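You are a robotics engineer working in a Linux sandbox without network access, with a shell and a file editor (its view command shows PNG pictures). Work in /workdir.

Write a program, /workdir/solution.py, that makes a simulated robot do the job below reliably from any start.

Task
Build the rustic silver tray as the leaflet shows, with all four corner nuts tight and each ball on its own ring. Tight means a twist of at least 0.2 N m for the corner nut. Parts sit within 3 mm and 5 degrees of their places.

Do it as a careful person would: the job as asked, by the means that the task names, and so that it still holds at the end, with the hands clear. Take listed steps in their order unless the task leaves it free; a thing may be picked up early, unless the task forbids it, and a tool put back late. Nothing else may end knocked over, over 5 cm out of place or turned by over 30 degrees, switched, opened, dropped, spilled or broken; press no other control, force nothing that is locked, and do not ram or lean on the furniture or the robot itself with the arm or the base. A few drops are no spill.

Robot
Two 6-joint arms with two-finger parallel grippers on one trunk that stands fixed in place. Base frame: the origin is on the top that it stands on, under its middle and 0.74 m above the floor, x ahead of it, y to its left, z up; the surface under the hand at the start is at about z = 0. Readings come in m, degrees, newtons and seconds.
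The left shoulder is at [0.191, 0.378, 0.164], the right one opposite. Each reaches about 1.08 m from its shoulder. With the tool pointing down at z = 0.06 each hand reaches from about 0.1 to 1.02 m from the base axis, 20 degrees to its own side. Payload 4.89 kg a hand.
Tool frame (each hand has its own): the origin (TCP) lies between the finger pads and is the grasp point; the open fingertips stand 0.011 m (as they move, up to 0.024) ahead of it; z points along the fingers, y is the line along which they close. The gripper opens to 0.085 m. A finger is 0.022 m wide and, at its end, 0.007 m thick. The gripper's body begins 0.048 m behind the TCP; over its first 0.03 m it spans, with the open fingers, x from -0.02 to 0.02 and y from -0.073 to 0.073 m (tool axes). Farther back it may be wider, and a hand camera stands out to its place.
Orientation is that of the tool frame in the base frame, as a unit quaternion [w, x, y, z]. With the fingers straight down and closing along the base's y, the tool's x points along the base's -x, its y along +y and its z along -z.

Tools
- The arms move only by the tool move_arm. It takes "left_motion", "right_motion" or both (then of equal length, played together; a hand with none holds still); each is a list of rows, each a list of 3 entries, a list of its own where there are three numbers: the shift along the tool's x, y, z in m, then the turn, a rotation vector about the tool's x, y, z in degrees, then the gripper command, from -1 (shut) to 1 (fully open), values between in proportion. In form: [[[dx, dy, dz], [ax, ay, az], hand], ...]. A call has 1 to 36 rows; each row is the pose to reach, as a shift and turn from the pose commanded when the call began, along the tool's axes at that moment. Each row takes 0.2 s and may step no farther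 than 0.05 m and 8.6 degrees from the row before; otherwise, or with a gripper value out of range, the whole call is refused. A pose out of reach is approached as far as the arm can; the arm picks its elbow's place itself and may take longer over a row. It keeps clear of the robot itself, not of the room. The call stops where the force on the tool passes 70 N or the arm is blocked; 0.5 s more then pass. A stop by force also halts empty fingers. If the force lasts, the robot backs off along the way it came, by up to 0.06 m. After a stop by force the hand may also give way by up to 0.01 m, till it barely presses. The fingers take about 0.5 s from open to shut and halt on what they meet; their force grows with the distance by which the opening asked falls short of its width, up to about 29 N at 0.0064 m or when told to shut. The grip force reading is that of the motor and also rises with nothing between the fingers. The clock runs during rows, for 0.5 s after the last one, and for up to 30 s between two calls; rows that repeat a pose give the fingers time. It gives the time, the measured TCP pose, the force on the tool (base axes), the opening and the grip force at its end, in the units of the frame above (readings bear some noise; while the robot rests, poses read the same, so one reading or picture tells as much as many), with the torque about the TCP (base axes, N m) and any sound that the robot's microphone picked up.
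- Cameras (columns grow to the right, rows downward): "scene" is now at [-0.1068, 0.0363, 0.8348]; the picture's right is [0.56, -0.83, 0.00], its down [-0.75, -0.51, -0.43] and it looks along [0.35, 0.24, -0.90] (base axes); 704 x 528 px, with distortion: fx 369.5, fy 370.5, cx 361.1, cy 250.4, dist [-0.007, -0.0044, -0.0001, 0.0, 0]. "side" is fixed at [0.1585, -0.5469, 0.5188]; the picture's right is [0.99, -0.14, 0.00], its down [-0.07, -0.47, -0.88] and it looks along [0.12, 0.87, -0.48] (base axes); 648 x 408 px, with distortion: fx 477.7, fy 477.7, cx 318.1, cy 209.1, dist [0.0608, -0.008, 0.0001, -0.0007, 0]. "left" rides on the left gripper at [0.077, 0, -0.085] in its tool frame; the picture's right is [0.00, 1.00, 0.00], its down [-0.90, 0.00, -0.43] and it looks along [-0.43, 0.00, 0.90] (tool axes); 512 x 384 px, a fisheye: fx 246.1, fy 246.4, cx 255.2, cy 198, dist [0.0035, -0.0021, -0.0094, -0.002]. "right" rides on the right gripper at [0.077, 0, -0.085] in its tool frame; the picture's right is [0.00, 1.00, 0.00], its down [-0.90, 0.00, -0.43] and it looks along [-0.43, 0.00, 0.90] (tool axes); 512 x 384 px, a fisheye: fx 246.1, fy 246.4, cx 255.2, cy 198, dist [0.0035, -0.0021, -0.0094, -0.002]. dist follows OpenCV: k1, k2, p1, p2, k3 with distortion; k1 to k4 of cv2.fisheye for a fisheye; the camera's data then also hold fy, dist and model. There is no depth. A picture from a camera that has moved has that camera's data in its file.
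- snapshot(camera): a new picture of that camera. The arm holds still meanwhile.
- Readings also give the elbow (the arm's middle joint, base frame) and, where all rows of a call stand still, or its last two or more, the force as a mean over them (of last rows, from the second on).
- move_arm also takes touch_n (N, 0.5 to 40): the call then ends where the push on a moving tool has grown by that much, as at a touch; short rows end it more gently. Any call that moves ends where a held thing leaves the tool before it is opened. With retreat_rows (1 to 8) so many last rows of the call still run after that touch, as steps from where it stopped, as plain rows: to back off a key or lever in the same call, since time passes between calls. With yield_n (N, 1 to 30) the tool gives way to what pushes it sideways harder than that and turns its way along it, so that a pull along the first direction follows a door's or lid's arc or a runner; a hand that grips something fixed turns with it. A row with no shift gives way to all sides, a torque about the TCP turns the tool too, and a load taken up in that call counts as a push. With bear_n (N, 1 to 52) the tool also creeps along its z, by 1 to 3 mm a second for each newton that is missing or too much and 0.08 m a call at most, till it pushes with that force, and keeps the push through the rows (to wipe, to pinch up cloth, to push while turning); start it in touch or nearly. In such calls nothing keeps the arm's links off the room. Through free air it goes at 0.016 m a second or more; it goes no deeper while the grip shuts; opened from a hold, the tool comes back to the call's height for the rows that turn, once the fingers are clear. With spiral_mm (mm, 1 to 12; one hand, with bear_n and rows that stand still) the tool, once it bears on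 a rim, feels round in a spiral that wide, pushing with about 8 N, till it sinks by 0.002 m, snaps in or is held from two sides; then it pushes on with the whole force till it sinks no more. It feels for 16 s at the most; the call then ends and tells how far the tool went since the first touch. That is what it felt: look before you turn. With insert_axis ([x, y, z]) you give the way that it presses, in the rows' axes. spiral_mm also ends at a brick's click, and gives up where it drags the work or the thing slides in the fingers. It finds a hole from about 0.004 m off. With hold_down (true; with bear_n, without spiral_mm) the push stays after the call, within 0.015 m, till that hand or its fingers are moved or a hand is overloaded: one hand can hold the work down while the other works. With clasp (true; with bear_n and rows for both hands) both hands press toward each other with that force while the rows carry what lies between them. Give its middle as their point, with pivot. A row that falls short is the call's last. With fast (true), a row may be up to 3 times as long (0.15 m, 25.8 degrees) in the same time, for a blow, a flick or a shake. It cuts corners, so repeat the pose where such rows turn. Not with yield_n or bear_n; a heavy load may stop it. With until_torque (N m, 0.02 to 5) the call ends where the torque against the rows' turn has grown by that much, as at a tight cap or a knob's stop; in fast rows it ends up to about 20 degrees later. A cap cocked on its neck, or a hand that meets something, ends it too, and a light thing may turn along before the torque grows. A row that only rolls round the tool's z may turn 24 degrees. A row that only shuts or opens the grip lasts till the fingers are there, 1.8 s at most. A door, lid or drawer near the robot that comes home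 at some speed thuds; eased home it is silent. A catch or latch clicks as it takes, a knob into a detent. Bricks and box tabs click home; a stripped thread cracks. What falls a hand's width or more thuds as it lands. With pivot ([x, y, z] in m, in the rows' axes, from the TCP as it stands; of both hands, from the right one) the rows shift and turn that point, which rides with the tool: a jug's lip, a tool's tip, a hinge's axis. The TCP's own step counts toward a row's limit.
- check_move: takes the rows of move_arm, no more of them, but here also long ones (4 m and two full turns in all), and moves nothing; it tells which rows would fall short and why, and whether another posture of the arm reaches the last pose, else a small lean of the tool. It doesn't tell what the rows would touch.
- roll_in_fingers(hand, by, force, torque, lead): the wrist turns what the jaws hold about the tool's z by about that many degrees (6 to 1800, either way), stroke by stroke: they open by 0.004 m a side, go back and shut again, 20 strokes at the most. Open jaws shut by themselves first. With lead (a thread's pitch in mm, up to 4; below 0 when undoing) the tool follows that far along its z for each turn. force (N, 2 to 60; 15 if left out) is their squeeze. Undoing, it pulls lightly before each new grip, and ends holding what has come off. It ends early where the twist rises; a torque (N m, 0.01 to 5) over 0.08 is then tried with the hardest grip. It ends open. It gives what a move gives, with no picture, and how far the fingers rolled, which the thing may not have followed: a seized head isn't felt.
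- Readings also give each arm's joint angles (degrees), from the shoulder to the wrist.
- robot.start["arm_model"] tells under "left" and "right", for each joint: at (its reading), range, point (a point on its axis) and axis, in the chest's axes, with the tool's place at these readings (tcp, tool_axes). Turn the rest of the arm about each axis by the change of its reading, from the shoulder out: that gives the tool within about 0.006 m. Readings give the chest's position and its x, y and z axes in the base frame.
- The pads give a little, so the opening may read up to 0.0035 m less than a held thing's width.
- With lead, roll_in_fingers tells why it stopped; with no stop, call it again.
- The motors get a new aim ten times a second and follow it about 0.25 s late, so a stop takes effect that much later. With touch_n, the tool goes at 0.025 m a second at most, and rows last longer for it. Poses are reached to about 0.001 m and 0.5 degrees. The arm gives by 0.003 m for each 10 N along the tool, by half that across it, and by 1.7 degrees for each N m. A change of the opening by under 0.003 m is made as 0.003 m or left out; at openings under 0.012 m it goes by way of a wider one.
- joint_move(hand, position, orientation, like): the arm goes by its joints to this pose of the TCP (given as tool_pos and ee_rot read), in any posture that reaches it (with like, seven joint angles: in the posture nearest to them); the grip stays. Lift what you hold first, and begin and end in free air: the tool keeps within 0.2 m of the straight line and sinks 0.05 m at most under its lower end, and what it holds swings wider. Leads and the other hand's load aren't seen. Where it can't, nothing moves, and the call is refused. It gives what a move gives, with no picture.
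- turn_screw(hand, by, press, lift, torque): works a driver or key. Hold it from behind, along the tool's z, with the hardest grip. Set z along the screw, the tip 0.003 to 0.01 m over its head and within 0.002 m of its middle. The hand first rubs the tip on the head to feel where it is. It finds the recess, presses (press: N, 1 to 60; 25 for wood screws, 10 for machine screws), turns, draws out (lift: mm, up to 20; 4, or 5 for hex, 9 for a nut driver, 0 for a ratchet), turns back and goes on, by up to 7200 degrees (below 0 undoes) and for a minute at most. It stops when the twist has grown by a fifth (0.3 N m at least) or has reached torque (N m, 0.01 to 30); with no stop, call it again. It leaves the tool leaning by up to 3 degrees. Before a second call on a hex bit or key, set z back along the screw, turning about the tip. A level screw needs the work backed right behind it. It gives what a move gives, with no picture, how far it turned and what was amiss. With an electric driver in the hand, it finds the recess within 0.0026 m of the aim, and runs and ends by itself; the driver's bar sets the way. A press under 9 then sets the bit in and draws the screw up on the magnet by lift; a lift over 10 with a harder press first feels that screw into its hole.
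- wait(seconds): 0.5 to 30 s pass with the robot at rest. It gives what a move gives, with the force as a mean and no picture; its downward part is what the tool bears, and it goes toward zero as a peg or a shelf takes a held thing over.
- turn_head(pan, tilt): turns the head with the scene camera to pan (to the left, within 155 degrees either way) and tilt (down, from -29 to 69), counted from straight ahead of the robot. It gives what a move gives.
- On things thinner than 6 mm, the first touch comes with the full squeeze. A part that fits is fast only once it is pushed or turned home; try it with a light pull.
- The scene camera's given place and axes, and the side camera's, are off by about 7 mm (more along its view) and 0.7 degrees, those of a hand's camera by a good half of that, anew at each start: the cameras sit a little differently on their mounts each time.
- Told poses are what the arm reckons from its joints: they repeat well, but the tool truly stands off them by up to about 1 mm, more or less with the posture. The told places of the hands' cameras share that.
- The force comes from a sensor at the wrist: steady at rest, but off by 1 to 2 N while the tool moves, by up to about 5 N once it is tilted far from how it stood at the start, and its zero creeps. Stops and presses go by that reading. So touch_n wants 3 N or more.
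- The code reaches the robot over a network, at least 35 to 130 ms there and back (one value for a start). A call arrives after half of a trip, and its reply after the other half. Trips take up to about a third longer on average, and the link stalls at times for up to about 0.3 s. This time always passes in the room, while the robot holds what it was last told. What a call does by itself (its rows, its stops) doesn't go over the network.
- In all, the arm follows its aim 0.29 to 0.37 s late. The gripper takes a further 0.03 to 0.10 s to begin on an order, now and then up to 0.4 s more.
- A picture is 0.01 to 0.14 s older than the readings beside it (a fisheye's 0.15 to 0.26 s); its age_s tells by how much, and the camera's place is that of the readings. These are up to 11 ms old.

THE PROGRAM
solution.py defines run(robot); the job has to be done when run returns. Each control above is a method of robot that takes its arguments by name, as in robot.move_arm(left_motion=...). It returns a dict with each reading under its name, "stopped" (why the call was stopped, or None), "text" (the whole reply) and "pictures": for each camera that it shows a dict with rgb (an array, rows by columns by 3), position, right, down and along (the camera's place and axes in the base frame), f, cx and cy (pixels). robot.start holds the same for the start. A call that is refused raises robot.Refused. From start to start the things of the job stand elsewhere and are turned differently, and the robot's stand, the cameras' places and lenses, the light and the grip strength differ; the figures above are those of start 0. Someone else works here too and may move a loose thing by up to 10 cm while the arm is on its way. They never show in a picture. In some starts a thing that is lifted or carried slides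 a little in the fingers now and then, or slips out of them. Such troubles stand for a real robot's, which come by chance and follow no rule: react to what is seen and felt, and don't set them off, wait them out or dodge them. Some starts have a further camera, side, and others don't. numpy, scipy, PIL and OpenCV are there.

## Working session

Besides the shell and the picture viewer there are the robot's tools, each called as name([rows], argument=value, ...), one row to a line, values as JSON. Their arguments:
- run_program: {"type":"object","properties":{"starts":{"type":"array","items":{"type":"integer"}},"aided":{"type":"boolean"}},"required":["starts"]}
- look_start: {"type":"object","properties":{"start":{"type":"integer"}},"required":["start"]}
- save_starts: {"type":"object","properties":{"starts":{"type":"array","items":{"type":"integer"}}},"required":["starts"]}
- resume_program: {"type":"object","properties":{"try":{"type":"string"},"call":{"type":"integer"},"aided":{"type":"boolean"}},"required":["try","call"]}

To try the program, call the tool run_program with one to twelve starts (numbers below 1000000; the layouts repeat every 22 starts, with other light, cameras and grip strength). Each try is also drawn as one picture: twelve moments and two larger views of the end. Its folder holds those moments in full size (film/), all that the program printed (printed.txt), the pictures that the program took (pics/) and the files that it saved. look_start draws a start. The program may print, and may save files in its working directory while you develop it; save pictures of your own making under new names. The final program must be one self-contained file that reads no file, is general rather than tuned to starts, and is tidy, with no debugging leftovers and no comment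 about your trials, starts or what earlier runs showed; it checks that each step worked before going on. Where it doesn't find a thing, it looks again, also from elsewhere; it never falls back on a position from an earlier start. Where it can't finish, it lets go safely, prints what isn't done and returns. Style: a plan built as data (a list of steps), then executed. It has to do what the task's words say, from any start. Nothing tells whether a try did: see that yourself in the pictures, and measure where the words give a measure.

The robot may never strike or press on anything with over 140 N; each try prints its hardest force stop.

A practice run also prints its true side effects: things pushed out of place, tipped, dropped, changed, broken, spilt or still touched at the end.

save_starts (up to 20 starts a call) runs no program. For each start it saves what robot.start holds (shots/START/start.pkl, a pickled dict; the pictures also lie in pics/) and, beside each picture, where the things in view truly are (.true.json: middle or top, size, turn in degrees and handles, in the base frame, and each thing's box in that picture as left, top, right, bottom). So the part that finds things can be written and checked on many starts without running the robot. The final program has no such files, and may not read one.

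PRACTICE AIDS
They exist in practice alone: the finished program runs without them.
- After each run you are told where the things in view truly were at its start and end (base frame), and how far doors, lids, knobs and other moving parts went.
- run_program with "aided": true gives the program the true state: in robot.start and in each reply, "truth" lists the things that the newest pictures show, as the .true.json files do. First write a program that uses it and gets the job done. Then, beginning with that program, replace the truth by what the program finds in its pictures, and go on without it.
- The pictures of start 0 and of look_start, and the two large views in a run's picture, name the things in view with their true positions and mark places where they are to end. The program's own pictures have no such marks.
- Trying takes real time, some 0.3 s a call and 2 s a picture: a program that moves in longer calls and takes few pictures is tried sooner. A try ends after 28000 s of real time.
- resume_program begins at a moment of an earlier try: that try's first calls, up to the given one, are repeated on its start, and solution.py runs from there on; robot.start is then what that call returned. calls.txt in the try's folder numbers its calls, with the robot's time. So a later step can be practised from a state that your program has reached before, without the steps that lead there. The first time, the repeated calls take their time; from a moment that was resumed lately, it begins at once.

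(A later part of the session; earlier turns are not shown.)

run_program(starts=[88,89,91,92,93,94,96,99,102,103,104,105], aided=false)

```text
start 88: the program ran to its end; ended at 1610 s after 759 calls; force stops 0; side effects: none; picture: runs/055_start88/film.png
truly, at the start (base frame, m): plank floor middle [0.296, 0.332, 0.035], turned -89.0 degrees; long slat middle [0.318, 0.53, 0.014], turned 0.0 degrees; long slat middle [0.318, 0.576, 0.014], turned 0.0 degrees; long slat middle [0.318, 0.622, 0.014], turned 0.0 degrees; long slat middle [0.318, 0.668, 0.014], turned 0.0 degrees; short slat middle [0.303, 0.714, 0.014], turned 0.0 degrees; short slat middle [0.353, 0.778, 0.014], turned 174.0 degrees; tray handle middle [0.303, 0.132, 0.03], turned 0.0 degrees; tray handle middle [0.303, 0.082, 0.03], turned 0.0 degrees; ball ring middle [0.177, -0.024, 0.016], turned 119.0 degrees; white plastered ball middle [0.208, -0.093, 0.033], turned -90.0 degrees; ball ring middle [0.299, -0.029, 0.016], turned -90.0 degrees; large silver ball middle [0.281, -0.093, 0.039], turned -90.0 degrees; ball ring middle [0.372, -0.029, 0.016], turned -90.0 degrees; small silver ball middle [0.354, -0.093, 0.029], turned -90.0 degrees; ball ring middle [0.445, -0.029, 0.016], turned -90.0 degrees
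truly, at the end (base frame, m): plank floor middle [0.383, 0.348, 0.035], turned -95.0 degrees; long slat middle [0.458, 0.341, 0.018], turned -95.0 degrees; long slat middle [0.309, 0.353, 0.018], turned 85.0 degrees; long slat middle [0.458, 0.341, 0.042], turned 85.0 degrees; long slat middle [0.309, 0.354, 0.042], turned 85.0 degrees; short slat middle [0.393, 0.472, 0.03], turned 175.0 degrees; short slat middle [0.374, 0.224, 0.03], turned 175.0 degrees; tray handle middle [0.394, 0.472, 0.07], turned 175.0 degrees; tray handle middle [0.373, 0.223, 0.07], turned -5.0 degrees; ball ring middle [0.403, 0.428, 0.02], turned -126.0 degrees; white plastered ball middle [0.403, 0.428, 0.044], turned -5.0 degrees; ball ring middle [0.402, 0.32, 0.02], turned -140.0 degrees; large silver ball middle [0.364, 0.376, 0.051], turned -80.0 degrees; ball ring middle [0.364, 0.376, 0.02], turned 54.0 degrees; small silver ball middle [0.402, 0.32, 0.04], turned -110.0 degrees; ball ring middle [0.365, 0.267, 0.02], turned 159.0 degrees
done: find the parts
done: lay the floor within reach
done: layer 1: long slat 1
layer 1: long slat 2: the left arm did not get to [0.289 0.668 0.085]: stopped in row 5 (left hand): the held thing left the tool; the commanded pose is now the measured one
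done: layer 1: long slat 2
done: layer 2: short slat 1
done: layer 2: short slat 2
done: layer 3: long slat 1
done: layer 3: long slat 2
done: layer 4: handle 1
done: layer 4: handle 2
done: cap nut 1
cap nut 2: the cap nut does not go onto the post
done: cap nut 2
cap nut 3: the left arm did not get to [0.324 0.026 0.085]: stopped in row 5 (left hand): the held thing left the tool; the commanded pose is now the measured one
done: cap nut 3
done: cap nut 4
done: ring 1
done: ring 2
done: ring 3
done: ring 4
done: white ball
done: large silver ball
done: small silver ball
done: gold ball
done: check the white ball
done: check the large silver ball
done: check the small silver ball
done: check the gold ball
done: take the hands away
the tray is built

start 89: the program ran to its end; ended at 1568 s after 807 calls; force stops 0; side effects: none; picture: runs/055_start89/film.png
truly, at the start (base frame, m): plank floor middle [0.322, 0.319, 0.035], turned -8.0 degrees; long slat middle [0.318, 0.53, 0.014], turned 0.0 degrees; long slat middle [0.318, 0.576, 0.014], turned 0.0 degrees; long slat middle [0.318, 0.622, 0.014], turned 0.0 degrees; long slat middle [0.318, 0.668, 0.014], turned 0.0 degrees; short slat middle [0.303, 0.714, 0.014], turned 0.0 degrees; short slat middle [0.277, 0.775, 0.014], turned -173.0 degrees; tray handle middle [0.303, 0.132, 0.03], turned 0.0 degrees; tray handle middle [0.303, 0.082, 0.03], turned 0.0 degrees; ball ring middle [0.226, -0.029, 0.016], turned -90.0 degrees; white plastered ball middle [0.208, -0.093, 0.033], turned -90.0 degrees; ball ring middle [0.299, -0.029, 0.016], turned -90.0 degrees; large silver ball middle [0.281, -0.093, 0.039], turned -90.0 degrees; ball ring middle [0.372, -0.029, 0.016], turned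 -90.0 degrees; small silver ball middle [0.354, -0.093, 0.029], turned -90.0 degrees; ball ring middle [0.445, -0.029, 0.016], turned -90.0 degrees
truly, at the end (base frame, m): plank floor middle [0.379, 0.33, 0.035], turned 78.0 degrees; long slat middle [0.305, 0.346, 0.018], turned -102.0 degrees; long slat middle [0.452, 0.314, 0.042], turned 78.0 degrees; long slat middle [0.306, 0.346, 0.042], turned -102.0 degrees; long slat middle [0.452, 0.314, 0.018], turned 77.0 degrees; short slat middle [0.406, 0.451, 0.03], turned -12.0 degrees; short slat middle [0.352, 0.208, 0.03], turned 168.0 degrees; tray handle middle [0.406, 0.451, 0.07], turned -13.0 degrees; tray handle middle [0.353, 0.207, 0.07], turned -12.0 degrees; ball ring middle [0.365, 0.361, 0.02], turned 153.0 degrees; white plastered ball middle [0.351, 0.253, 0.044], turned 168.0 degrees; ball ring middle [0.393, 0.298, 0.02], turned -148.0 degrees; large silver ball middle [0.393, 0.298, 0.051], turned -88.0 degrees; ball ring middle [0.351, 0.253, 0.02], turned 137.0 degrees; small silver ball middle [0.365, 0.361, 0.04], turned 62.0 degrees; ball ring middle [0.409, 0.407, 0.02], turned -27.0 degrees
done: find the parts
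done: lay the floor within reach
done: layer 1: long slat 1
layer 1: long slat 2: the long slat slipped out of the fingers
layer 1: long slat 2: the left arm did not get to [0.44  0.286 0.15 ]: stopped in row 1 (left hand): the held thing left the tool; the commanded pose is now the measured one
done: layer 1: long slat 2
done: layer 2: short slat 1
done: layer 2: short slat 2
done: layer 3: long slat 1
layer 3: long slat 2: the left arm did not get to [0.289 0.576 0.085]: stopped in row 5 (left hand): the held thing left the tool; the commanded pose is now the measured one
done: layer 3: long slat 2
done: layer 4: handle 1
done: layer 4: handle 2
done: cap nut 1
done: cap nut 2
cap nut 3: the fingers missed the cap nut
done: cap nut 3
done: cap nut 4
done: ring 1
done: ring 2
done: ring 3
done: ring 4
done: white ball
done: large silver ball
done: small silver ball
done: gold ball
done: check the white ball
done: check the large silver ball
done: check the small silver ball
done: check the gold ball
done: take the hands away
the tray is built

start 91: the program ran to its end; ended at 3631 s after 927 calls; force stops 0; side effects: none; picture: runs/055_start91/film.png
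truly, at the start (base frame, m): plank floor middle [0.308, -0.23, 0.035], turned -159.0 degrees; long slat middle [0.368, -0.02, 0.014], turned 0.0 degrees; long slat middle [0.368, 0.026, 0.014], turned 0.0 degrees; long slat middle [0.368, 0.072, 0.014], turned 0.0 degrees; long slat middle [0.368, 0.118, 0.014], turned 0.0 degrees; short slat middle [0.353, 0.164, 0.014], turned 0.0 degrees; short slat middle [0.348, 0.247, 0.012], turned 161.0 degrees; tray handle middle [0.353, -0.418, 0.03], turned 0.0 degrees; tray handle middle [0.353, -0.468, 0.03], turned 0.0 degrees; ball ring middle [0.276, -0.579, 0.016], turned -90.0 degrees; white plastered ball middle [0.258, -0.643, 0.033], turned -90.0 degrees; ball ring middle [0.349, -0.579, 0.016], turned -90.0 degrees; large silver ball middle [0.331, -0.643, 0.039], turned -90.0 degrees; ball ring middle [0.422, -0.579, 0.016], turned -90.0 degrees; small silver ball middle [0.404, -0.643, 0.029], turned -90.0 degrees; ball ring middle [0.495, -0.579, 0.016], turned -90.0 degrees
truly, at the end (base frame, m): plank floor middle [0.369, -0.221, 0.035], turned 145.0 degrees; long slat middle [0.326, -0.282, 0.018], turned -36.0 degrees; long slat middle [0.368, 0.026, 0.014], turned 0.0 degrees; long slat middle [0.413, -0.16, 0.018], turned -35.0 degrees; long slat middle [0.368, 0.118, 0.014], turned 0.0 degrees; short slat middle [0.268, -0.149, 0.03], turned -125.0 degrees; short slat middle [0.346, 0.254, 0.006], turned 176.0 degrees; tray handle middle [0.353, -0.418, 0.03], turned 0.0 degrees; tray handle middle [0.353, -0.468, 0.03], turned 0.0 degrees; ball ring middle [0.276, -0.579, 0.016], turned -90.0 degrees; white plastered ball middle [0.258, -0.643, 0.033], turned -90.0 degrees; ball ring middle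 [0.349, -0.579, 0.016], turned -90.0 degrees; large silver ball middle [0.331, -0.643, 0.039], turned -90.0 degrees; ball ring middle [0.422, -0.579, 0.016], turned -90.0 degrees; small silver ball middle [0.404, -0.643, 0.029], turned -90.0 degrees; ball ring middle [0.495, -0.579, 0.016], turned -90.0 degrees
done: find the parts
done: lay the floor within reach
done: layer 1: long slat 1
done: layer 1: long slat 2
layer 2: short slat 1: the right arm did not get to [0.347 0.248 0.085]: stopped in row 5 (right hand): the held thing left the tool; the commanded pose is now the measured one
done: layer 2: short slat 1
layer 2: short slat 2: the fingers missed the short slat
layer 2: short slat 2: the fingers missed the short slat
layer 2: short slat 2: the fingers missed the short slat
layer 2: short slat 2: the fingers missed the short slat
layer 2: short slat 2: the fingers missed the short slat
layer 2: short slat 2: the short slat is never where it was last seen
layer 2: short slat 2: the short slat is never where it was last seen
layer 2: short slat 2: the fingers missed the toppled short slat
layer 2: short slat 2: the fingers missed the short slat
layer 2: short slat 2: no loose short slat is in sight
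layer 2: short slat 2: the fingers missed the short slat
layer 2: short slat 2: the fingers missed the short slat
done: take the hands away
not done: layer 2: short slat 2; layer 3: long slat 1; layer 3: long slat 2; layer 4: handle 1; layer 4: handle 2; cap nut 1; cap nut 2; cap nut 3; cap nut 4; ring 1; ring 2; ring 3; ring 4; white ball; large silver ball; small silver ball; gold ball; check the white ball; check the large silver ball; check the small silver ball; check the gold ball

start 92: the program ran to its end; ended at 1501 s after 725 calls; force stops 0; side effects: none; picture: runs/055_start92/film.png
truly, at the start (base frame, m): plank floor middle [0.241, 0.323, 0.035], turned 82.0 degrees; long slat middle [0.318, 0.53, 0.014], turned 0.0 degrees; long slat middle [0.318, 0.576, 0.014], turned 0.0 degrees; long slat middle [0.318, 0.622, 0.014], turned 0.0 degrees; long slat middle [0.318, 0.668, 0.014], turned 0.0 degrees; short slat middle [0.303, 0.714, 0.014], turned 0.0 degrees; short slat middle [0.303, 0.76, 0.014], turned 0.0 degrees; tray handle middle [0.303, 0.132, 0.03], turned 0.0 degrees; tray handle middle [0.303, 0.082, 0.03], turned 0.0 degrees; ball ring middle [0.226, -0.029, 0.016], turned -90.0 degrees; white plastered ball middle [0.179, -0.104, 0.031], turned -92.0 degrees; ball ring middle [0.299, -0.029, 0.016], turned -90.0 degrees; large silver ball middle [0.281, -0.093, 0.039], turned -90.0 degrees; ball ring middle [0.372, -0.029, 0.016], turned -90.0 degrees; small silver ball middle [0.354, -0.093, 0.029], turned -90.0 degrees; ball ring middle [0.445, -0.029, 0.016], turned -90.0 degrees
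truly, at the end (base frame, m): plank floor middle [0.376, 0.329, 0.035], turned 82.0 degrees; long slat middle [0.302, 0.34, 0.018], turned -98.0 degrees; long slat middle [0.302, 0.339, 0.042], turned 82.0 degrees; long slat middle [0.451, 0.319, 0.018], turned 83.0 degrees; long slat middle [0.451, 0.319, 0.042], turned -97.0 degrees; short slat middle [0.36, 0.205, 0.03], turned -8.0 degrees; short slat middle [0.393, 0.453, 0.03], turned -8.0 degrees; tray handle middle [0.393, 0.453, 0.07], turned -8.0 degrees; tray handle middle [0.36, 0.205, 0.07], turned -8.0 degrees; ball ring middle [0.393, 0.299, 0.02], turned -98.0 degrees; white plastered ball middle [0.355, 0.25, 0.044], turned 170.0 degrees; ball ring middle [0.359, 0.358, 0.02], turned 38.0 degrees; large silver ball middle [0.393, 0.299, 0.051], turned -83.0 degrees; ball ring middle [0.355, 0.25, 0.02], turned 143.0 degrees; small silver ball middle [0.359, 0.358, 0.04], turned 67.0 degrees; ball ring middle [0.399, 0.409, 0.02], turned -22.0 degrees
done: find the parts
done: lay the floor within reach
done: layer 1: long slat 1
done: layer 1: long slat 2
done: layer 2: short slat 1
done: layer 2: short slat 2
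done: layer 3: long slat 1
done: layer 3: long slat 2
done: layer 4: handle 1
done: layer 4: handle 2
done: cap nut 1
done: cap nut 2
done: cap nut 3
done: cap nut 4
done: ring 1
done: ring 2
done: ring 3
done: ring 4
done: white ball
done: large silver ball
done: small silver ball
done: gold ball
done: check the white ball
done: check the large silver ball
done: check the small silver ball
done: check the gold ball
done: take the hands away
the tray is built

start 93: the program ran to its end; ended at 1460 s after 700 calls; force stops 0; side effects: none; picture: runs/055_start93/film.png
truly, at the start (base frame, m): plank floor middle [0.318, -0.209, 0.035], turned -4.0 degrees; long slat middle [0.368, -0.02, 0.014], turned 0.0 degrees; long slat middle [0.368, 0.026, 0.014], turned 0.0 degrees; long slat middle [0.368, 0.072, 0.014], turned 0.0 degrees; long slat middle [0.368, 0.118, 0.014], turned 0.0 degrees; short slat middle [0.353, 0.164, 0.014], turned 0.0 degrees; short slat middle [0.353, 0.21, 0.014], turned 0.0 degrees; tray handle middle [0.353, -0.418, 0.03], turned 0.0 degrees; tray handle middle [0.353, -0.468, 0.03], turned 0.0 degrees; ball ring middle [0.225, -0.575, 0.016], turned 12.0 degrees; white plastered ball middle [0.258, -0.643, 0.033], turned -90.0 degrees; ball ring middle [0.349, -0.579, 0.016], turned -90.0 degrees; large silver ball middle [0.331, -0.643, 0.039], turned -90.0 degrees; ball ring middle [0.422, -0.579, 0.016], turned -90.0 degrees; small silver ball middle [0.404, -0.643, 0.029], turned -90.0 degrees; ball ring middle [0.495, -0.579, 0.016], turned -90.0 degrees
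truly, at the end (base frame, m): plank floor middle [0.366, -0.205, 0.035], turned -36.0 degrees; long slat middle [0.411, -0.144, 0.018], turned 144.0 degrees; long slat middle [0.323, -0.265, 0.042], turned 144.0 degrees; long slat middle [0.323, -0.266, 0.018], turned 144.0 degrees; long slat middle [0.41, -0.143, 0.042], turned -36.0 degrees; short slat middle [0.266, -0.131, 0.03], turned -126.0 degrees; short slat middle [0.469, -0.278, 0.03], turned -126.0 degrees; tray handle middle [0.266, -0.132, 0.07], turned -126.0 degrees; tray handle middle [0.468, -0.277, 0.07], turned -125.0 degrees; ball ring middle [0.4, -0.203, 0.02], turned 111.0 degrees; white plastered ball middle [0.308, -0.148, 0.044], turned 54.0 degrees; ball ring middle [0.333, -0.206, 0.02], turned 100.0 degrees; large silver ball middle [0.333, -0.206, 0.051], turned 159.0 degrees; ball ring middle [0.308, -0.148, 0.02], turned 24.0 degrees; small silver ball middle [0.4, -0.203, 0.04], turned -51.0 degrees; ball ring middle [0.426, -0.262, 0.02], turned -140.0 degrees
done: find the parts
done: lay the floor within reach
done: layer 1: long slat 1
done: layer 1: long slat 2
done: layer 2: short slat 1
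done: layer 2: short slat 2
done: layer 3: long slat 1
done: layer 3: long slat 2
done: layer 4: handle 1
done: layer 4: handle 2
done: cap nut 1
done: cap nut 2
done: cap nut 3
done: cap nut 4
done: ring 1
done: ring 2
done: ring 3
done: ring 4
done: white ball
done: large silver ball
done: small silver ball
done: gold ball
done: check the white ball
done: check the large silver ball
done: check the small silver ball
done: check the gold ball
done: take the hands away
the tray is built

start 94: the program ran to its end; ended at 1371 s after 695 calls; force stops 0; side effects: none; picture: runs/055_start94/film.png
truly, at the start (base frame, m): plank floor middle [0.281, 0.35, 0.035], turned -17.0 degrees; long slat middle [0.318, 0.53, 0.014], turned 0.0 degrees; long slat middle [0.318, 0.576, 0.014], turned 0.0 degrees; long slat middle [0.318, 0.622, 0.014], turned 0.0 degrees; long slat middle [0.318, 0.668, 0.014], turned 0.0 degrees; short slat middle [0.303, 0.714, 0.014], turned 0.0 degrees; short slat middle [0.26, 0.78, 0.014], turned -21.0 degrees; tray handle middle [0.303, 0.132, 0.03], turned 0.0 degrees; tray handle middle [0.378, 0.093, 0.03], turned -1.0 degrees; ball ring middle [0.179, -0.023, 0.016], turned 91.0 degrees; white plastered ball middle [0.208, -0.093, 0.033], turned -90.0 degrees; ball ring middle [0.299, -0.029, 0.016], turned -90.0 degrees; large silver ball middle [0.281, -0.093, 0.039], turned -90.0 degrees; ball ring middle [0.372, -0.029, 0.016], turned -90.0 degrees; small silver ball middle [0.354, -0.093, 0.029], turned -90.0 degrees; ball ring middle [0.445, -0.029, 0.016], turned -90.0 degrees
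truly, at the end (base frame, m): plank floor middle [0.364, 0.321, 0.035], turned -89.0 degrees; long slat middle [0.289, 0.32, 0.042], turned -89.0 degrees; long slat middle [0.439, 0.322, 0.042], turned 91.0 degrees; long slat middle [0.289, 0.32, 0.018], turned 91.0 degrees; long slat middle [0.439, 0.322, 0.018], turned 91.0 degrees; short slat middle [0.363, 0.446, 0.03], turned -179.0 degrees; short slat middle [0.365, 0.196, 0.03], turned 0.0 degrees; tray handle middle [0.363, 0.446, 0.07], turned 1.0 degrees; tray handle middle [0.366, 0.197, 0.07], turned 1.0 degrees; ball ring middle [0.374, 0.403, 0.02], turned -134.0 degrees; white plastered ball middle [0.374, 0.403, 0.044], turned 1.0 degrees; ball ring middle [0.385, 0.294, 0.02], turned -164.0 degrees; large silver ball middle [0.343, 0.347, 0.051], turned -74.0 degrees; ball ring middle [0.343, 0.347, 0.02], turned 45.0 degrees; small silver ball middle [0.385, 0.294, 0.04], turned -104.0 degrees; ball ring middle [0.354, 0.239, 0.02], turned 165.0 degrees
done: find the parts
done: lay the floor within reach
done: layer 1: long slat 1
done: layer 1: long slat 2
done: layer 2: short slat 1
done: layer 2: short slat 2
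done: layer 3: long slat 1
done: layer 3: long slat 2
done: layer 4: handle 1
done: layer 4: handle 2
done: cap nut 1
done: cap nut 2
done: cap nut 3
done: cap nut 4
done: ring 1
done: ring 2
done: ring 3
done: ring 4
done: white ball
done: large silver ball
done: small silver ball
done: gold ball
done: check the white ball
done: check the large silver ball
done: check the small silver ball
done: check the gold ball
done: take the hands away
the tray is built

start 96: the program ran to its end; ended at 1464 s after 726 calls; force stops 0; side effects: none; picture: runs/055_start96/film.png
truly, at the start (base frame, m): plank floor middle [0.311, -0.226, 0.035], turned -163.0 degrees; long slat middle [0.368, -0.024, 0.014], turned 1.0 degrees; long slat middle [0.367, 0.022, 0.014], turned 1.0 degrees; long slat middle [0.366, 0.068, 0.014], turned 1.0 degrees; long slat middle [0.365, 0.114, 0.014], turned 1.0 degrees; short slat middle [0.349, 0.16, 0.014], turned 1.0 degrees; short slat middle [0.349, 0.206, 0.014], turned 1.0 degrees; tray handle middle [0.353, -0.418, 0.03], turned 0.0 degrees; tray handle middle [0.353, -0.468, 0.03], turned 0.0 degrees; ball ring middle [0.227, -0.559, 0.016], turned -90.0 degrees; white plastered ball middle [0.258, -0.643, 0.033], turned -90.0 degrees; ball ring middle [0.489, -0.472, 0.016], turned 83.0 degrees; large silver ball middle [0.331, -0.643, 0.039], turned -90.0 degrees; ball ring middle [0.422, -0.579, 0.016], turned -90.0 degrees; small silver ball middle [0.404, -0.643, 0.029], turned -90.0 degrees; ball ring middle [0.495, -0.579, 0.016], turned -90.0 degrees
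truly, at the end (base frame, m): plank floor middle [0.368, -0.216, 0.035], turned 154.0 degrees; long slat middle [0.336, -0.284, 0.018], turned -26.0 degrees; long slat middle [0.401, -0.148, 0.042], turned 154.0 degrees; long slat middle [0.401, -0.148, 0.018], turned -25.0 degrees; long slat middle [0.337, -0.284, 0.042], turned 155.0 degrees; short slat middle [0.256, -0.162, 0.03], turned 64.0 degrees; short slat middle [0.481, -0.27, 0.03], turned 65.0 degrees; tray handle middle [0.481, -0.27, 0.07], turned -115.0 degrees; tray handle middle [0.256, -0.162, 0.07], turned 64.0 degrees; ball ring middle [0.301, -0.17, 0.02], turned -86.0 degrees; white plastered ball middle [0.437, -0.262, 0.044], turned -115.0 degrees; ball ring middle [0.402, -0.21, 0.02], turned 96.0 degrees; large silver ball middle [0.402, -0.21, 0.051], turned -10.0 degrees; ball ring middle [0.437, -0.262, 0.02], turned -160.0 degrees; small silver ball middle [0.336, -0.223, 0.04], turned 139.0 degrees; ball ring middle [0.336, -0.223, 0.02], turned 155.0 degrees
done: find the parts
done: lay the floor within reach
done: layer 1: long slat 1
done: layer 1: long slat 2
done: layer 2: short slat 1
done: layer 2: short slat 2
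done: layer 3: long slat 1
done: layer 3: long slat 2
done: layer 4: handle 1
done: layer 4: handle 2
done: cap nut 1
done: cap nut 2
done: cap nut 3
done: cap nut 4
done: ring 1
ring 2: the fingers missed the ring
done: ring 2
done: ring 3
done: ring 4
done: white ball
done: large silver ball
done: small silver ball
done: gold ball
done: check the white ball
done: check the large silver ball
done: check the small silver ball
done: check the gold ball
done: take the hands away
the tray is built

start 99: the program ran to its end; ended at 1521 s after 774 calls; force stops 0; side effects: none; picture: runs/055_start99/film.png
truly, at the start (base frame, m): plank floor middle [0.294, -0.221, 0.035], turned 102.0 degrees; long slat middle [0.368, -0.02, 0.014], turned 0.0 degrees; long slat middle [0.368, 0.026, 0.014], turned 0.0 degrees; long slat middle [0.368, 0.072, 0.014], turned 0.0 degrees; long slat middle [0.368, 0.118, 0.014], turned 0.0 degrees; short slat middle [0.353, 0.164, 0.014], turned 0.0 degrees; short slat middle [0.353, 0.21, 0.014], turned 0.0 degrees; tray handle middle [0.353, -0.418, 0.03], turned 0.0 degrees; tray handle middle [0.353, -0.468, 0.03], turned 0.0 degrees; ball ring middle [0.276, -0.579, 0.016], turned -90.0 degrees; white plastered ball middle [0.258, -0.643, 0.033], turned -90.0 degrees; ball ring middle [0.336, -0.57, 0.016], turned -118.0 degrees; large silver ball middle [0.331, -0.643, 0.039], turned -90.0 degrees; ball ring middle [0.422, -0.579, 0.016], turned -90.0 degrees; small silver ball middle [0.404, -0.643, 0.029], turned -90.0 degrees; ball ring middle [0.495, -0.579, 0.016], turned -90.0 degrees
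truly, at the end (base frame, m): plank floor middle [0.379, -0.22, 0.035], turned 100.0 degrees; long slat middle [0.305, -0.234, 0.018], turned -80.0 degrees; long slat middle [0.453, -0.207, 0.018], turned 100.0 degrees; long slat middle [0.452, -0.208, 0.042], turned -80.0 degrees; long slat middle [0.305, -0.234, 0.042], turned -80.0 degrees; short slat middle [0.401, -0.343, 0.03], turned 11.0 degrees; short slat middle [0.356, -0.098, 0.03], turned 10.0 degrees; tray handle middle [0.356, -0.098, 0.07], turned -170.0 degrees; tray handle middle [0.401, -0.343, 0.07], turned 10.0 degrees; ball ring middle [0.354, -0.197, 0.02], turned 160.0 degrees; white plastered ball middle [0.381, -0.303, 0.044], turned -169.0 degrees; ball ring middle [0.381, -0.303, 0.02], turned 117.0 degrees; large silver ball middle [0.403, -0.243, 0.051], turned -65.0 degrees; ball ring middle [0.403, -0.243, 0.02], turned -114.0 degrees; small silver ball middle [0.354, -0.197, 0.04], turned 86.0 degrees; ball ring middle [0.376, -0.138, 0.02], turned 174.0 degrees
done: find the parts
done: lay the floor within reach
done: layer 1: long slat 1
layer 1: long slat 2: the right arm did not get to [0.337 0.073 0.085]: stopped in row 5 (right hand): the held thing left the tool; the commanded pose is now the measured one
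done: layer 1: long slat 2
done: layer 2: short slat 1
done: layer 2: short slat 2
done: layer 3: long slat 1
done: layer 3: long slat 2
done: layer 4: handle 1
done: layer 4: handle 2
done: cap nut 1
done: cap nut 2
done: cap nut 3
done: cap nut 4
done: ring 1
done: ring 2
done: ring 3
done: ring 4
done: white ball
done: large silver ball
done: small silver ball
done: gold ball
done: check the white ball
done: check the large silver ball
done: check the small silver ball
done: check the gold ball
done: take the hands away
the tray is built

start 102: the program ran to its end; ended at 1403 s after 692 calls; force stops 0; side effects: none; picture: runs/055_start102/film.png
truly, at the start (base frame, m): plank floor middle [0.309, 0.328, 0.035], turned -90.0 degrees; long slat middle [0.315, 0.524, 0.014], turned 3.0 degrees; long slat middle [0.312, 0.57, 0.014], turned 3.0 degrees; long slat middle [0.309, 0.616, 0.014], turned 3.0 degrees; long slat middle [0.307, 0.662, 0.014], turned 3.0 degrees; short slat middle [0.289, 0.707, 0.014], turned 3.0 degrees; short slat middle [0.286, 0.753, 0.014], turned 3.0 degrees; tray handle middle [0.303, 0.132, 0.03], turned 0.0 degrees; tray handle middle [0.303, 0.082, 0.03], turned 0.0 degrees; ball ring middle [0.173, -0.019, 0.016], turned -47.0 degrees; white plastered ball middle [0.208, -0.093, 0.033], turned -90.0 degrees; ball ring middle [0.25, -0.033, 0.016], turned -89.0 degrees; large silver ball middle [0.281, -0.093, 0.039], turned -90.0 degrees; ball ring middle [0.372, -0.029, 0.016], turned -90.0 degrees; small silver ball middle [0.354, -0.093, 0.029], turned -90.0 degrees; ball ring middle [0.442, -0.002, 0.016], turned -122.0 degrees
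truly, at the end (base frame, m): plank floor middle [0.376, 0.333, 0.035], turned -90.0 degrees; long slat middle [0.45, 0.333, 0.042], turned -90.0 degrees; long slat middle [0.3, 0.334, 0.042], turned 90.0 degrees; long slat middle [0.301, 0.333, 0.018], turned 90.0 degrees; long slat middle [0.451, 0.333, 0.018], turned 90.0 degrees; short slat middle [0.377, 0.458, 0.03], turned 180.0 degrees; short slat middle [0.375, 0.208, 0.03], turned 0.0 degrees; tray handle middle [0.375, 0.208, 0.07], turned 0.0 degrees; tray handle middle [0.376, 0.458, 0.07], turned 180.0 degrees; ball ring middle [0.388, 0.415, 0.02], turned 73.0 degrees; white plastered ball middle [0.388, 0.415, 0.044], turned 0.0 degrees; ball ring middle [0.396, 0.306, 0.02], turned 5.0 degrees; large silver ball middle [0.355, 0.36, 0.051], turned -75.0 degrees; ball ring middle [0.355, 0.36, 0.02], turned 45.0 degrees; small silver ball middle [0.396, 0.306, 0.04], turned -105.0 degrees; ball ring middle [0.362, 0.251, 0.02], turned 148.0 degrees
done: find the parts
done: lay the floor within reach
done: layer 1: long slat 1
done: layer 1: long slat 2
done: layer 2: short slat 1
done: layer 2: short slat 2
done: layer 3: long slat 1
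done: layer 3: long slat 2
done: layer 4: handle 1
done: layer 4: handle 2
done: cap nut 1
done: cap nut 2
done: cap nut 3
done: cap nut 4
done: ring 1
done: ring 2
done: ring 3
done: ring 4
done: white ball
done: large silver ball
done: small silver ball
done: gold ball
done: check the white ball
done: check the large silver ball
done: check the small silver ball
done: check the gold ball
done: take the hands away
the tray is built

start 103: the program ran to its end; ended at 1565 s after 773 calls; force stops 0; side effects: none; picture: runs/055_start103/film.png
truly, at the start (base frame, m): plank floor middle [0.305, -0.3, 0.035], turned 169.0 degrees; long slat middle [0.368, -0.12, 0.014], turned 0.0 degrees; long slat middle [0.368, -0.074, 0.014], turned 0.0 degrees; long slat middle [0.368, -0.028, 0.014], turned 0.0 degrees; long slat middle [0.368, 0.018, 0.014], turned 0.0 degrees; short slat middle [0.353, 0.064, 0.014], turned 0.0 degrees; short slat middle [0.353, 0.11, 0.014], turned 0.0 degrees; tray handle middle [0.352, -0.48, 0.028], turned 165.0 degrees; tray handle middle [0.353, -0.568, 0.03], turned 0.0 degrees; ball ring middle [0.276, -0.679, 0.016], turned -90.0 degrees; white plastered ball middle [0.258, -0.743, 0.033], turned -90.0 degrees; ball ring middle [0.349, -0.679, 0.016], turned -90.0 degrees; large silver ball middle [0.331, -0.743, 0.039], turned -90.0 degrees; ball ring middle [0.422, -0.679, 0.016], turned -90.0 degrees; small silver ball middle [0.404, -0.743, 0.029], turned -90.0 degrees; ball ring middle [0.495, -0.679, 0.016], turned -90.0 degrees
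truly, at the end (base frame, m): plank floor middle [0.38, -0.266, 0.035], turned 175.0 degrees; long slat middle [0.372, -0.34, 0.018], turned -5.0 degrees; long slat middle [0.372, -0.34, 0.042], turned -5.0 degrees; long slat middle [0.386, -0.191, 0.018], turned -5.0 degrees; long slat middle [0.386, -0.191, 0.042], turned -5.0 degrees; short slat middle [0.255, -0.254, 0.03], turned -95.0 degrees; short slat middle [0.504, -0.277, 0.03], turned 85.0 degrees; tray handle middle [0.504, -0.277, 0.07], turned -95.0 degrees; tray handle middle [0.255, -0.255, 0.07], turned 85.0 degrees; ball ring middle [0.351, -0.284, 0.02], turned -111.0 degrees; white plastered ball middle [0.46, -0.285, 0.044], turned -95.0 degrees; ball ring middle [0.408, -0.248, 0.02], turned -50.0 degrees; large silver ball middle [0.408, -0.248, 0.051], turned 10.0 degrees; ball ring middle [0.46, -0.285, 0.02], turned -125.0 degrees; small silver ball middle [0.351, -0.284, 0.04], turned 160.0 degrees; ball ring middle [0.299, -0.246, 0.02], turned -110.0 degrees
done: find the parts
done: lay the floor within reach
done: layer 1: long slat 1
done: layer 1: long slat 2
layer 2: short slat 1: the fingers missed the short slat
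done: layer 2: short slat 1
done: layer 2: short slat 2
done: layer 3: long slat 1
done: layer 3: long slat 2
done: layer 4: handle 1
done: layer 4: handle 2
done: cap nut 1
done: cap nut 2
done: cap nut 3
done: cap nut 4
done: ring 1
done: ring 2
done: ring 3
done: ring 4
done: white ball
done: large silver ball
done: small silver ball
done: gold ball
done: check the white ball
done: check the large silver ball
done: check the small silver ball
done: check the gold ball
done: take the hands away
the tray is built

start 104: the program ran to its end; ended at 1463 s after 719 calls; force stops 0; side effects: none; picture: runs/055_start104/film.png
truly, at the start (base frame, m): plank floor middle [0.299, 0.356, 0.035], turned 10.0 degrees; long slat middle [0.318, 0.53, 0.014], turned 0.0 degrees; long slat middle [0.318, 0.576, 0.014], turned 0.0 degrees; long slat middle [0.318, 0.622, 0.014], turned 0.0 degrees; long slat middle [0.318, 0.668, 0.014], turned 0.0 degrees; short slat middle [0.303, 0.714, 0.014], turned 0.0 degrees; short slat middle [0.298, 0.787, 0.014], turned -166.0 degrees; tray handle middle [0.303, 0.132, 0.03], turned 0.0 degrees; tray handle middle [0.303, 0.082, 0.03], turned 0.0 degrees; ball ring middle [0.226, -0.029, 0.016], turned -90.0 degrees; white plastered ball middle [0.208, -0.093, 0.033], turned -90.0 degrees; ball ring middle [0.299, -0.029, 0.016], turned -90.0 degrees; large silver ball middle [0.281, -0.093, 0.039], turned -90.0 degrees; ball ring middle [0.372, -0.029, 0.016], turned -90.0 degrees; small silver ball middle [0.365, -0.125, 0.028], turned -115.0 degrees; ball ring middle [0.445, -0.029, 0.016], turned -90.0 degrees
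truly, at the end (base frame, m): plank floor middle [0.384, 0.344, 0.035], turned 83.0 degrees; long slat middle [0.31, 0.354, 0.018], turned -97.0 degrees; long slat middle [0.31, 0.353, 0.042], turned -97.0 degrees; long slat middle [0.459, 0.335, 0.018], turned 83.0 degrees; long slat middle [0.458, 0.335, 0.042], turned -97.0 degrees; short slat middle [0.369, 0.22, 0.03], turned -7.0 degrees; short slat middle [0.4, 0.468, 0.03], turned 173.0 degrees; tray handle middle [0.399, 0.468, 0.07], turned -7.0 degrees; tray handle middle [0.369, 0.22, 0.07], turned 173.0 degrees; ball ring middle [0.367, 0.374, 0.02], turned 158.0 degrees; white plastered ball middle [0.363, 0.265, 0.044], turned 173.0 degrees; ball ring middle [0.401, 0.315, 0.02], turned -142.0 degrees; large silver ball middle [0.401, 0.315, 0.051], turned -82.0 degrees; ball ring middle [0.363, 0.265, 0.02], turned 173.0 degrees; small silver ball middle [0.367, 0.374, 0.04], turned 44.0 degrees; ball ring middle [0.407, 0.424, 0.02], turned -22.0 degrees
done: find the parts
done: lay the floor within reach
done: layer 1: long slat 1
done: layer 1: long slat 2
done: layer 2: short slat 1
done: layer 2: short slat 2
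done: layer 3: long slat 1
done: layer 3: long slat 2
done: layer 4: handle 1
layer 4: handle 2: the fingers missed the handle
done: layer 4: handle 2
done: cap nut 1
done: cap nut 2
done: cap nut 3
done: cap nut 4
done: ring 1
done: ring 2
done: ring 3
done: ring 4
done: white ball
done: large silver ball
done: small silver ball
done: gold ball
done: check the white ball
done: check the large silver ball
done: check the small silver ball
done: check the gold ball
done: take the hands away
the tray is built

start 105: the program ran to its end; ended at 1397 s after 684 calls; force stops 0; side effects: none; picture: runs/055_start105/film.png
truly, at the start (base frame, m): plank floor middle [0.312, 0.328, 0.035], turned -92.0 degrees; long slat middle [0.318, 0.53, 0.014], turned 0.0 degrees; long slat middle [0.318, 0.576, 0.014], turned 0.0 degrees; long slat middle [0.318, 0.622, 0.014], turned 0.0 degrees; long slat middle [0.318, 0.668, 0.014], turned 0.0 degrees; short slat middle [0.303, 0.714, 0.014], turned 0.0 degrees; short slat middle [0.356, 0.801, 0.012], turned 150.0 degrees; tray handle middle [0.303, 0.132, 0.03], turned 0.0 degrees; tray handle middle [0.303, 0.082, 0.03], turned 0.0 degrees; ball ring middle [0.226, -0.029, 0.016], turned -90.0 degrees; white plastered ball middle [0.208, -0.093, 0.033], turned -90.0 degrees; ball ring middle [0.299, -0.029, 0.016], turned -90.0 degrees; large silver ball middle [0.281, -0.093, 0.039], turned -90.0 degrees; ball ring middle [0.372, -0.029, 0.016], turned -90.0 degrees; small silver ball middle [0.354, -0.093, 0.029], turned -90.0 degrees; ball ring middle [0.434, -0.006, 0.016], turned 165.0 degrees
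truly, at the end (base frame, m): plank floor middle [0.385, 0.325, 0.035], turned -91.0 degrees; long slat middle [0.46, 0.324, 0.018], turned -91.0 degrees; long slat middle [0.311, 0.327, 0.042], turned -91.0 degrees; long slat middle [0.31, 0.327, 0.018], turned 89.0 degrees; long slat middle [0.46, 0.324, 0.042], turned 89.0 degrees; short slat middle [0.388, 0.451, 0.03], turned 179.0 degrees; short slat middle [0.383, 0.201, 0.03], turned 179.0 degrees; tray handle middle [0.388, 0.45, 0.07], turned 179.0 degrees; tray handle middle [0.383, 0.201, 0.07], turned -1.0 degrees; ball ring middle [0.372, 0.244, 0.02], turned -106.0 degrees; white plastered ball middle [0.399, 0.406, 0.044], turned -2.0 degrees; ball ring middle [0.405, 0.298, 0.02], turned -136.0 degrees; large silver ball middle [0.365, 0.352, 0.051], turned -76.0 degrees; ball ring middle [0.399, 0.406, 0.02], turned -31.0 degrees; small silver ball middle [0.405, 0.298, 0.04], turned -106.0 degrees; ball ring middle [0.365, 0.352, 0.02], turned -31.0 degrees
done: find the parts
done: lay the floor within reach
done: layer 1: long slat 1
done: layer 1: long slat 2
done: layer 2: short slat 1
done: layer 2: short slat 2
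done: layer 3: long slat 1
done: layer 3: long slat 2
done: layer 4: handle 1
done: layer 4: handle 2
done: cap nut 1
done: cap nut 2
done: cap nut 3
done: cap nut 4
done: ring 1
done: ring 2
done: ring 3
done: ring 4
done: white ball
done: large silver ball
done: small silver ball
done: gold ball
done: check the white ball
done: check the large silver ball
done: check the small silver ball
done: check the gold ball
done: take the hands away
the tray is built
```

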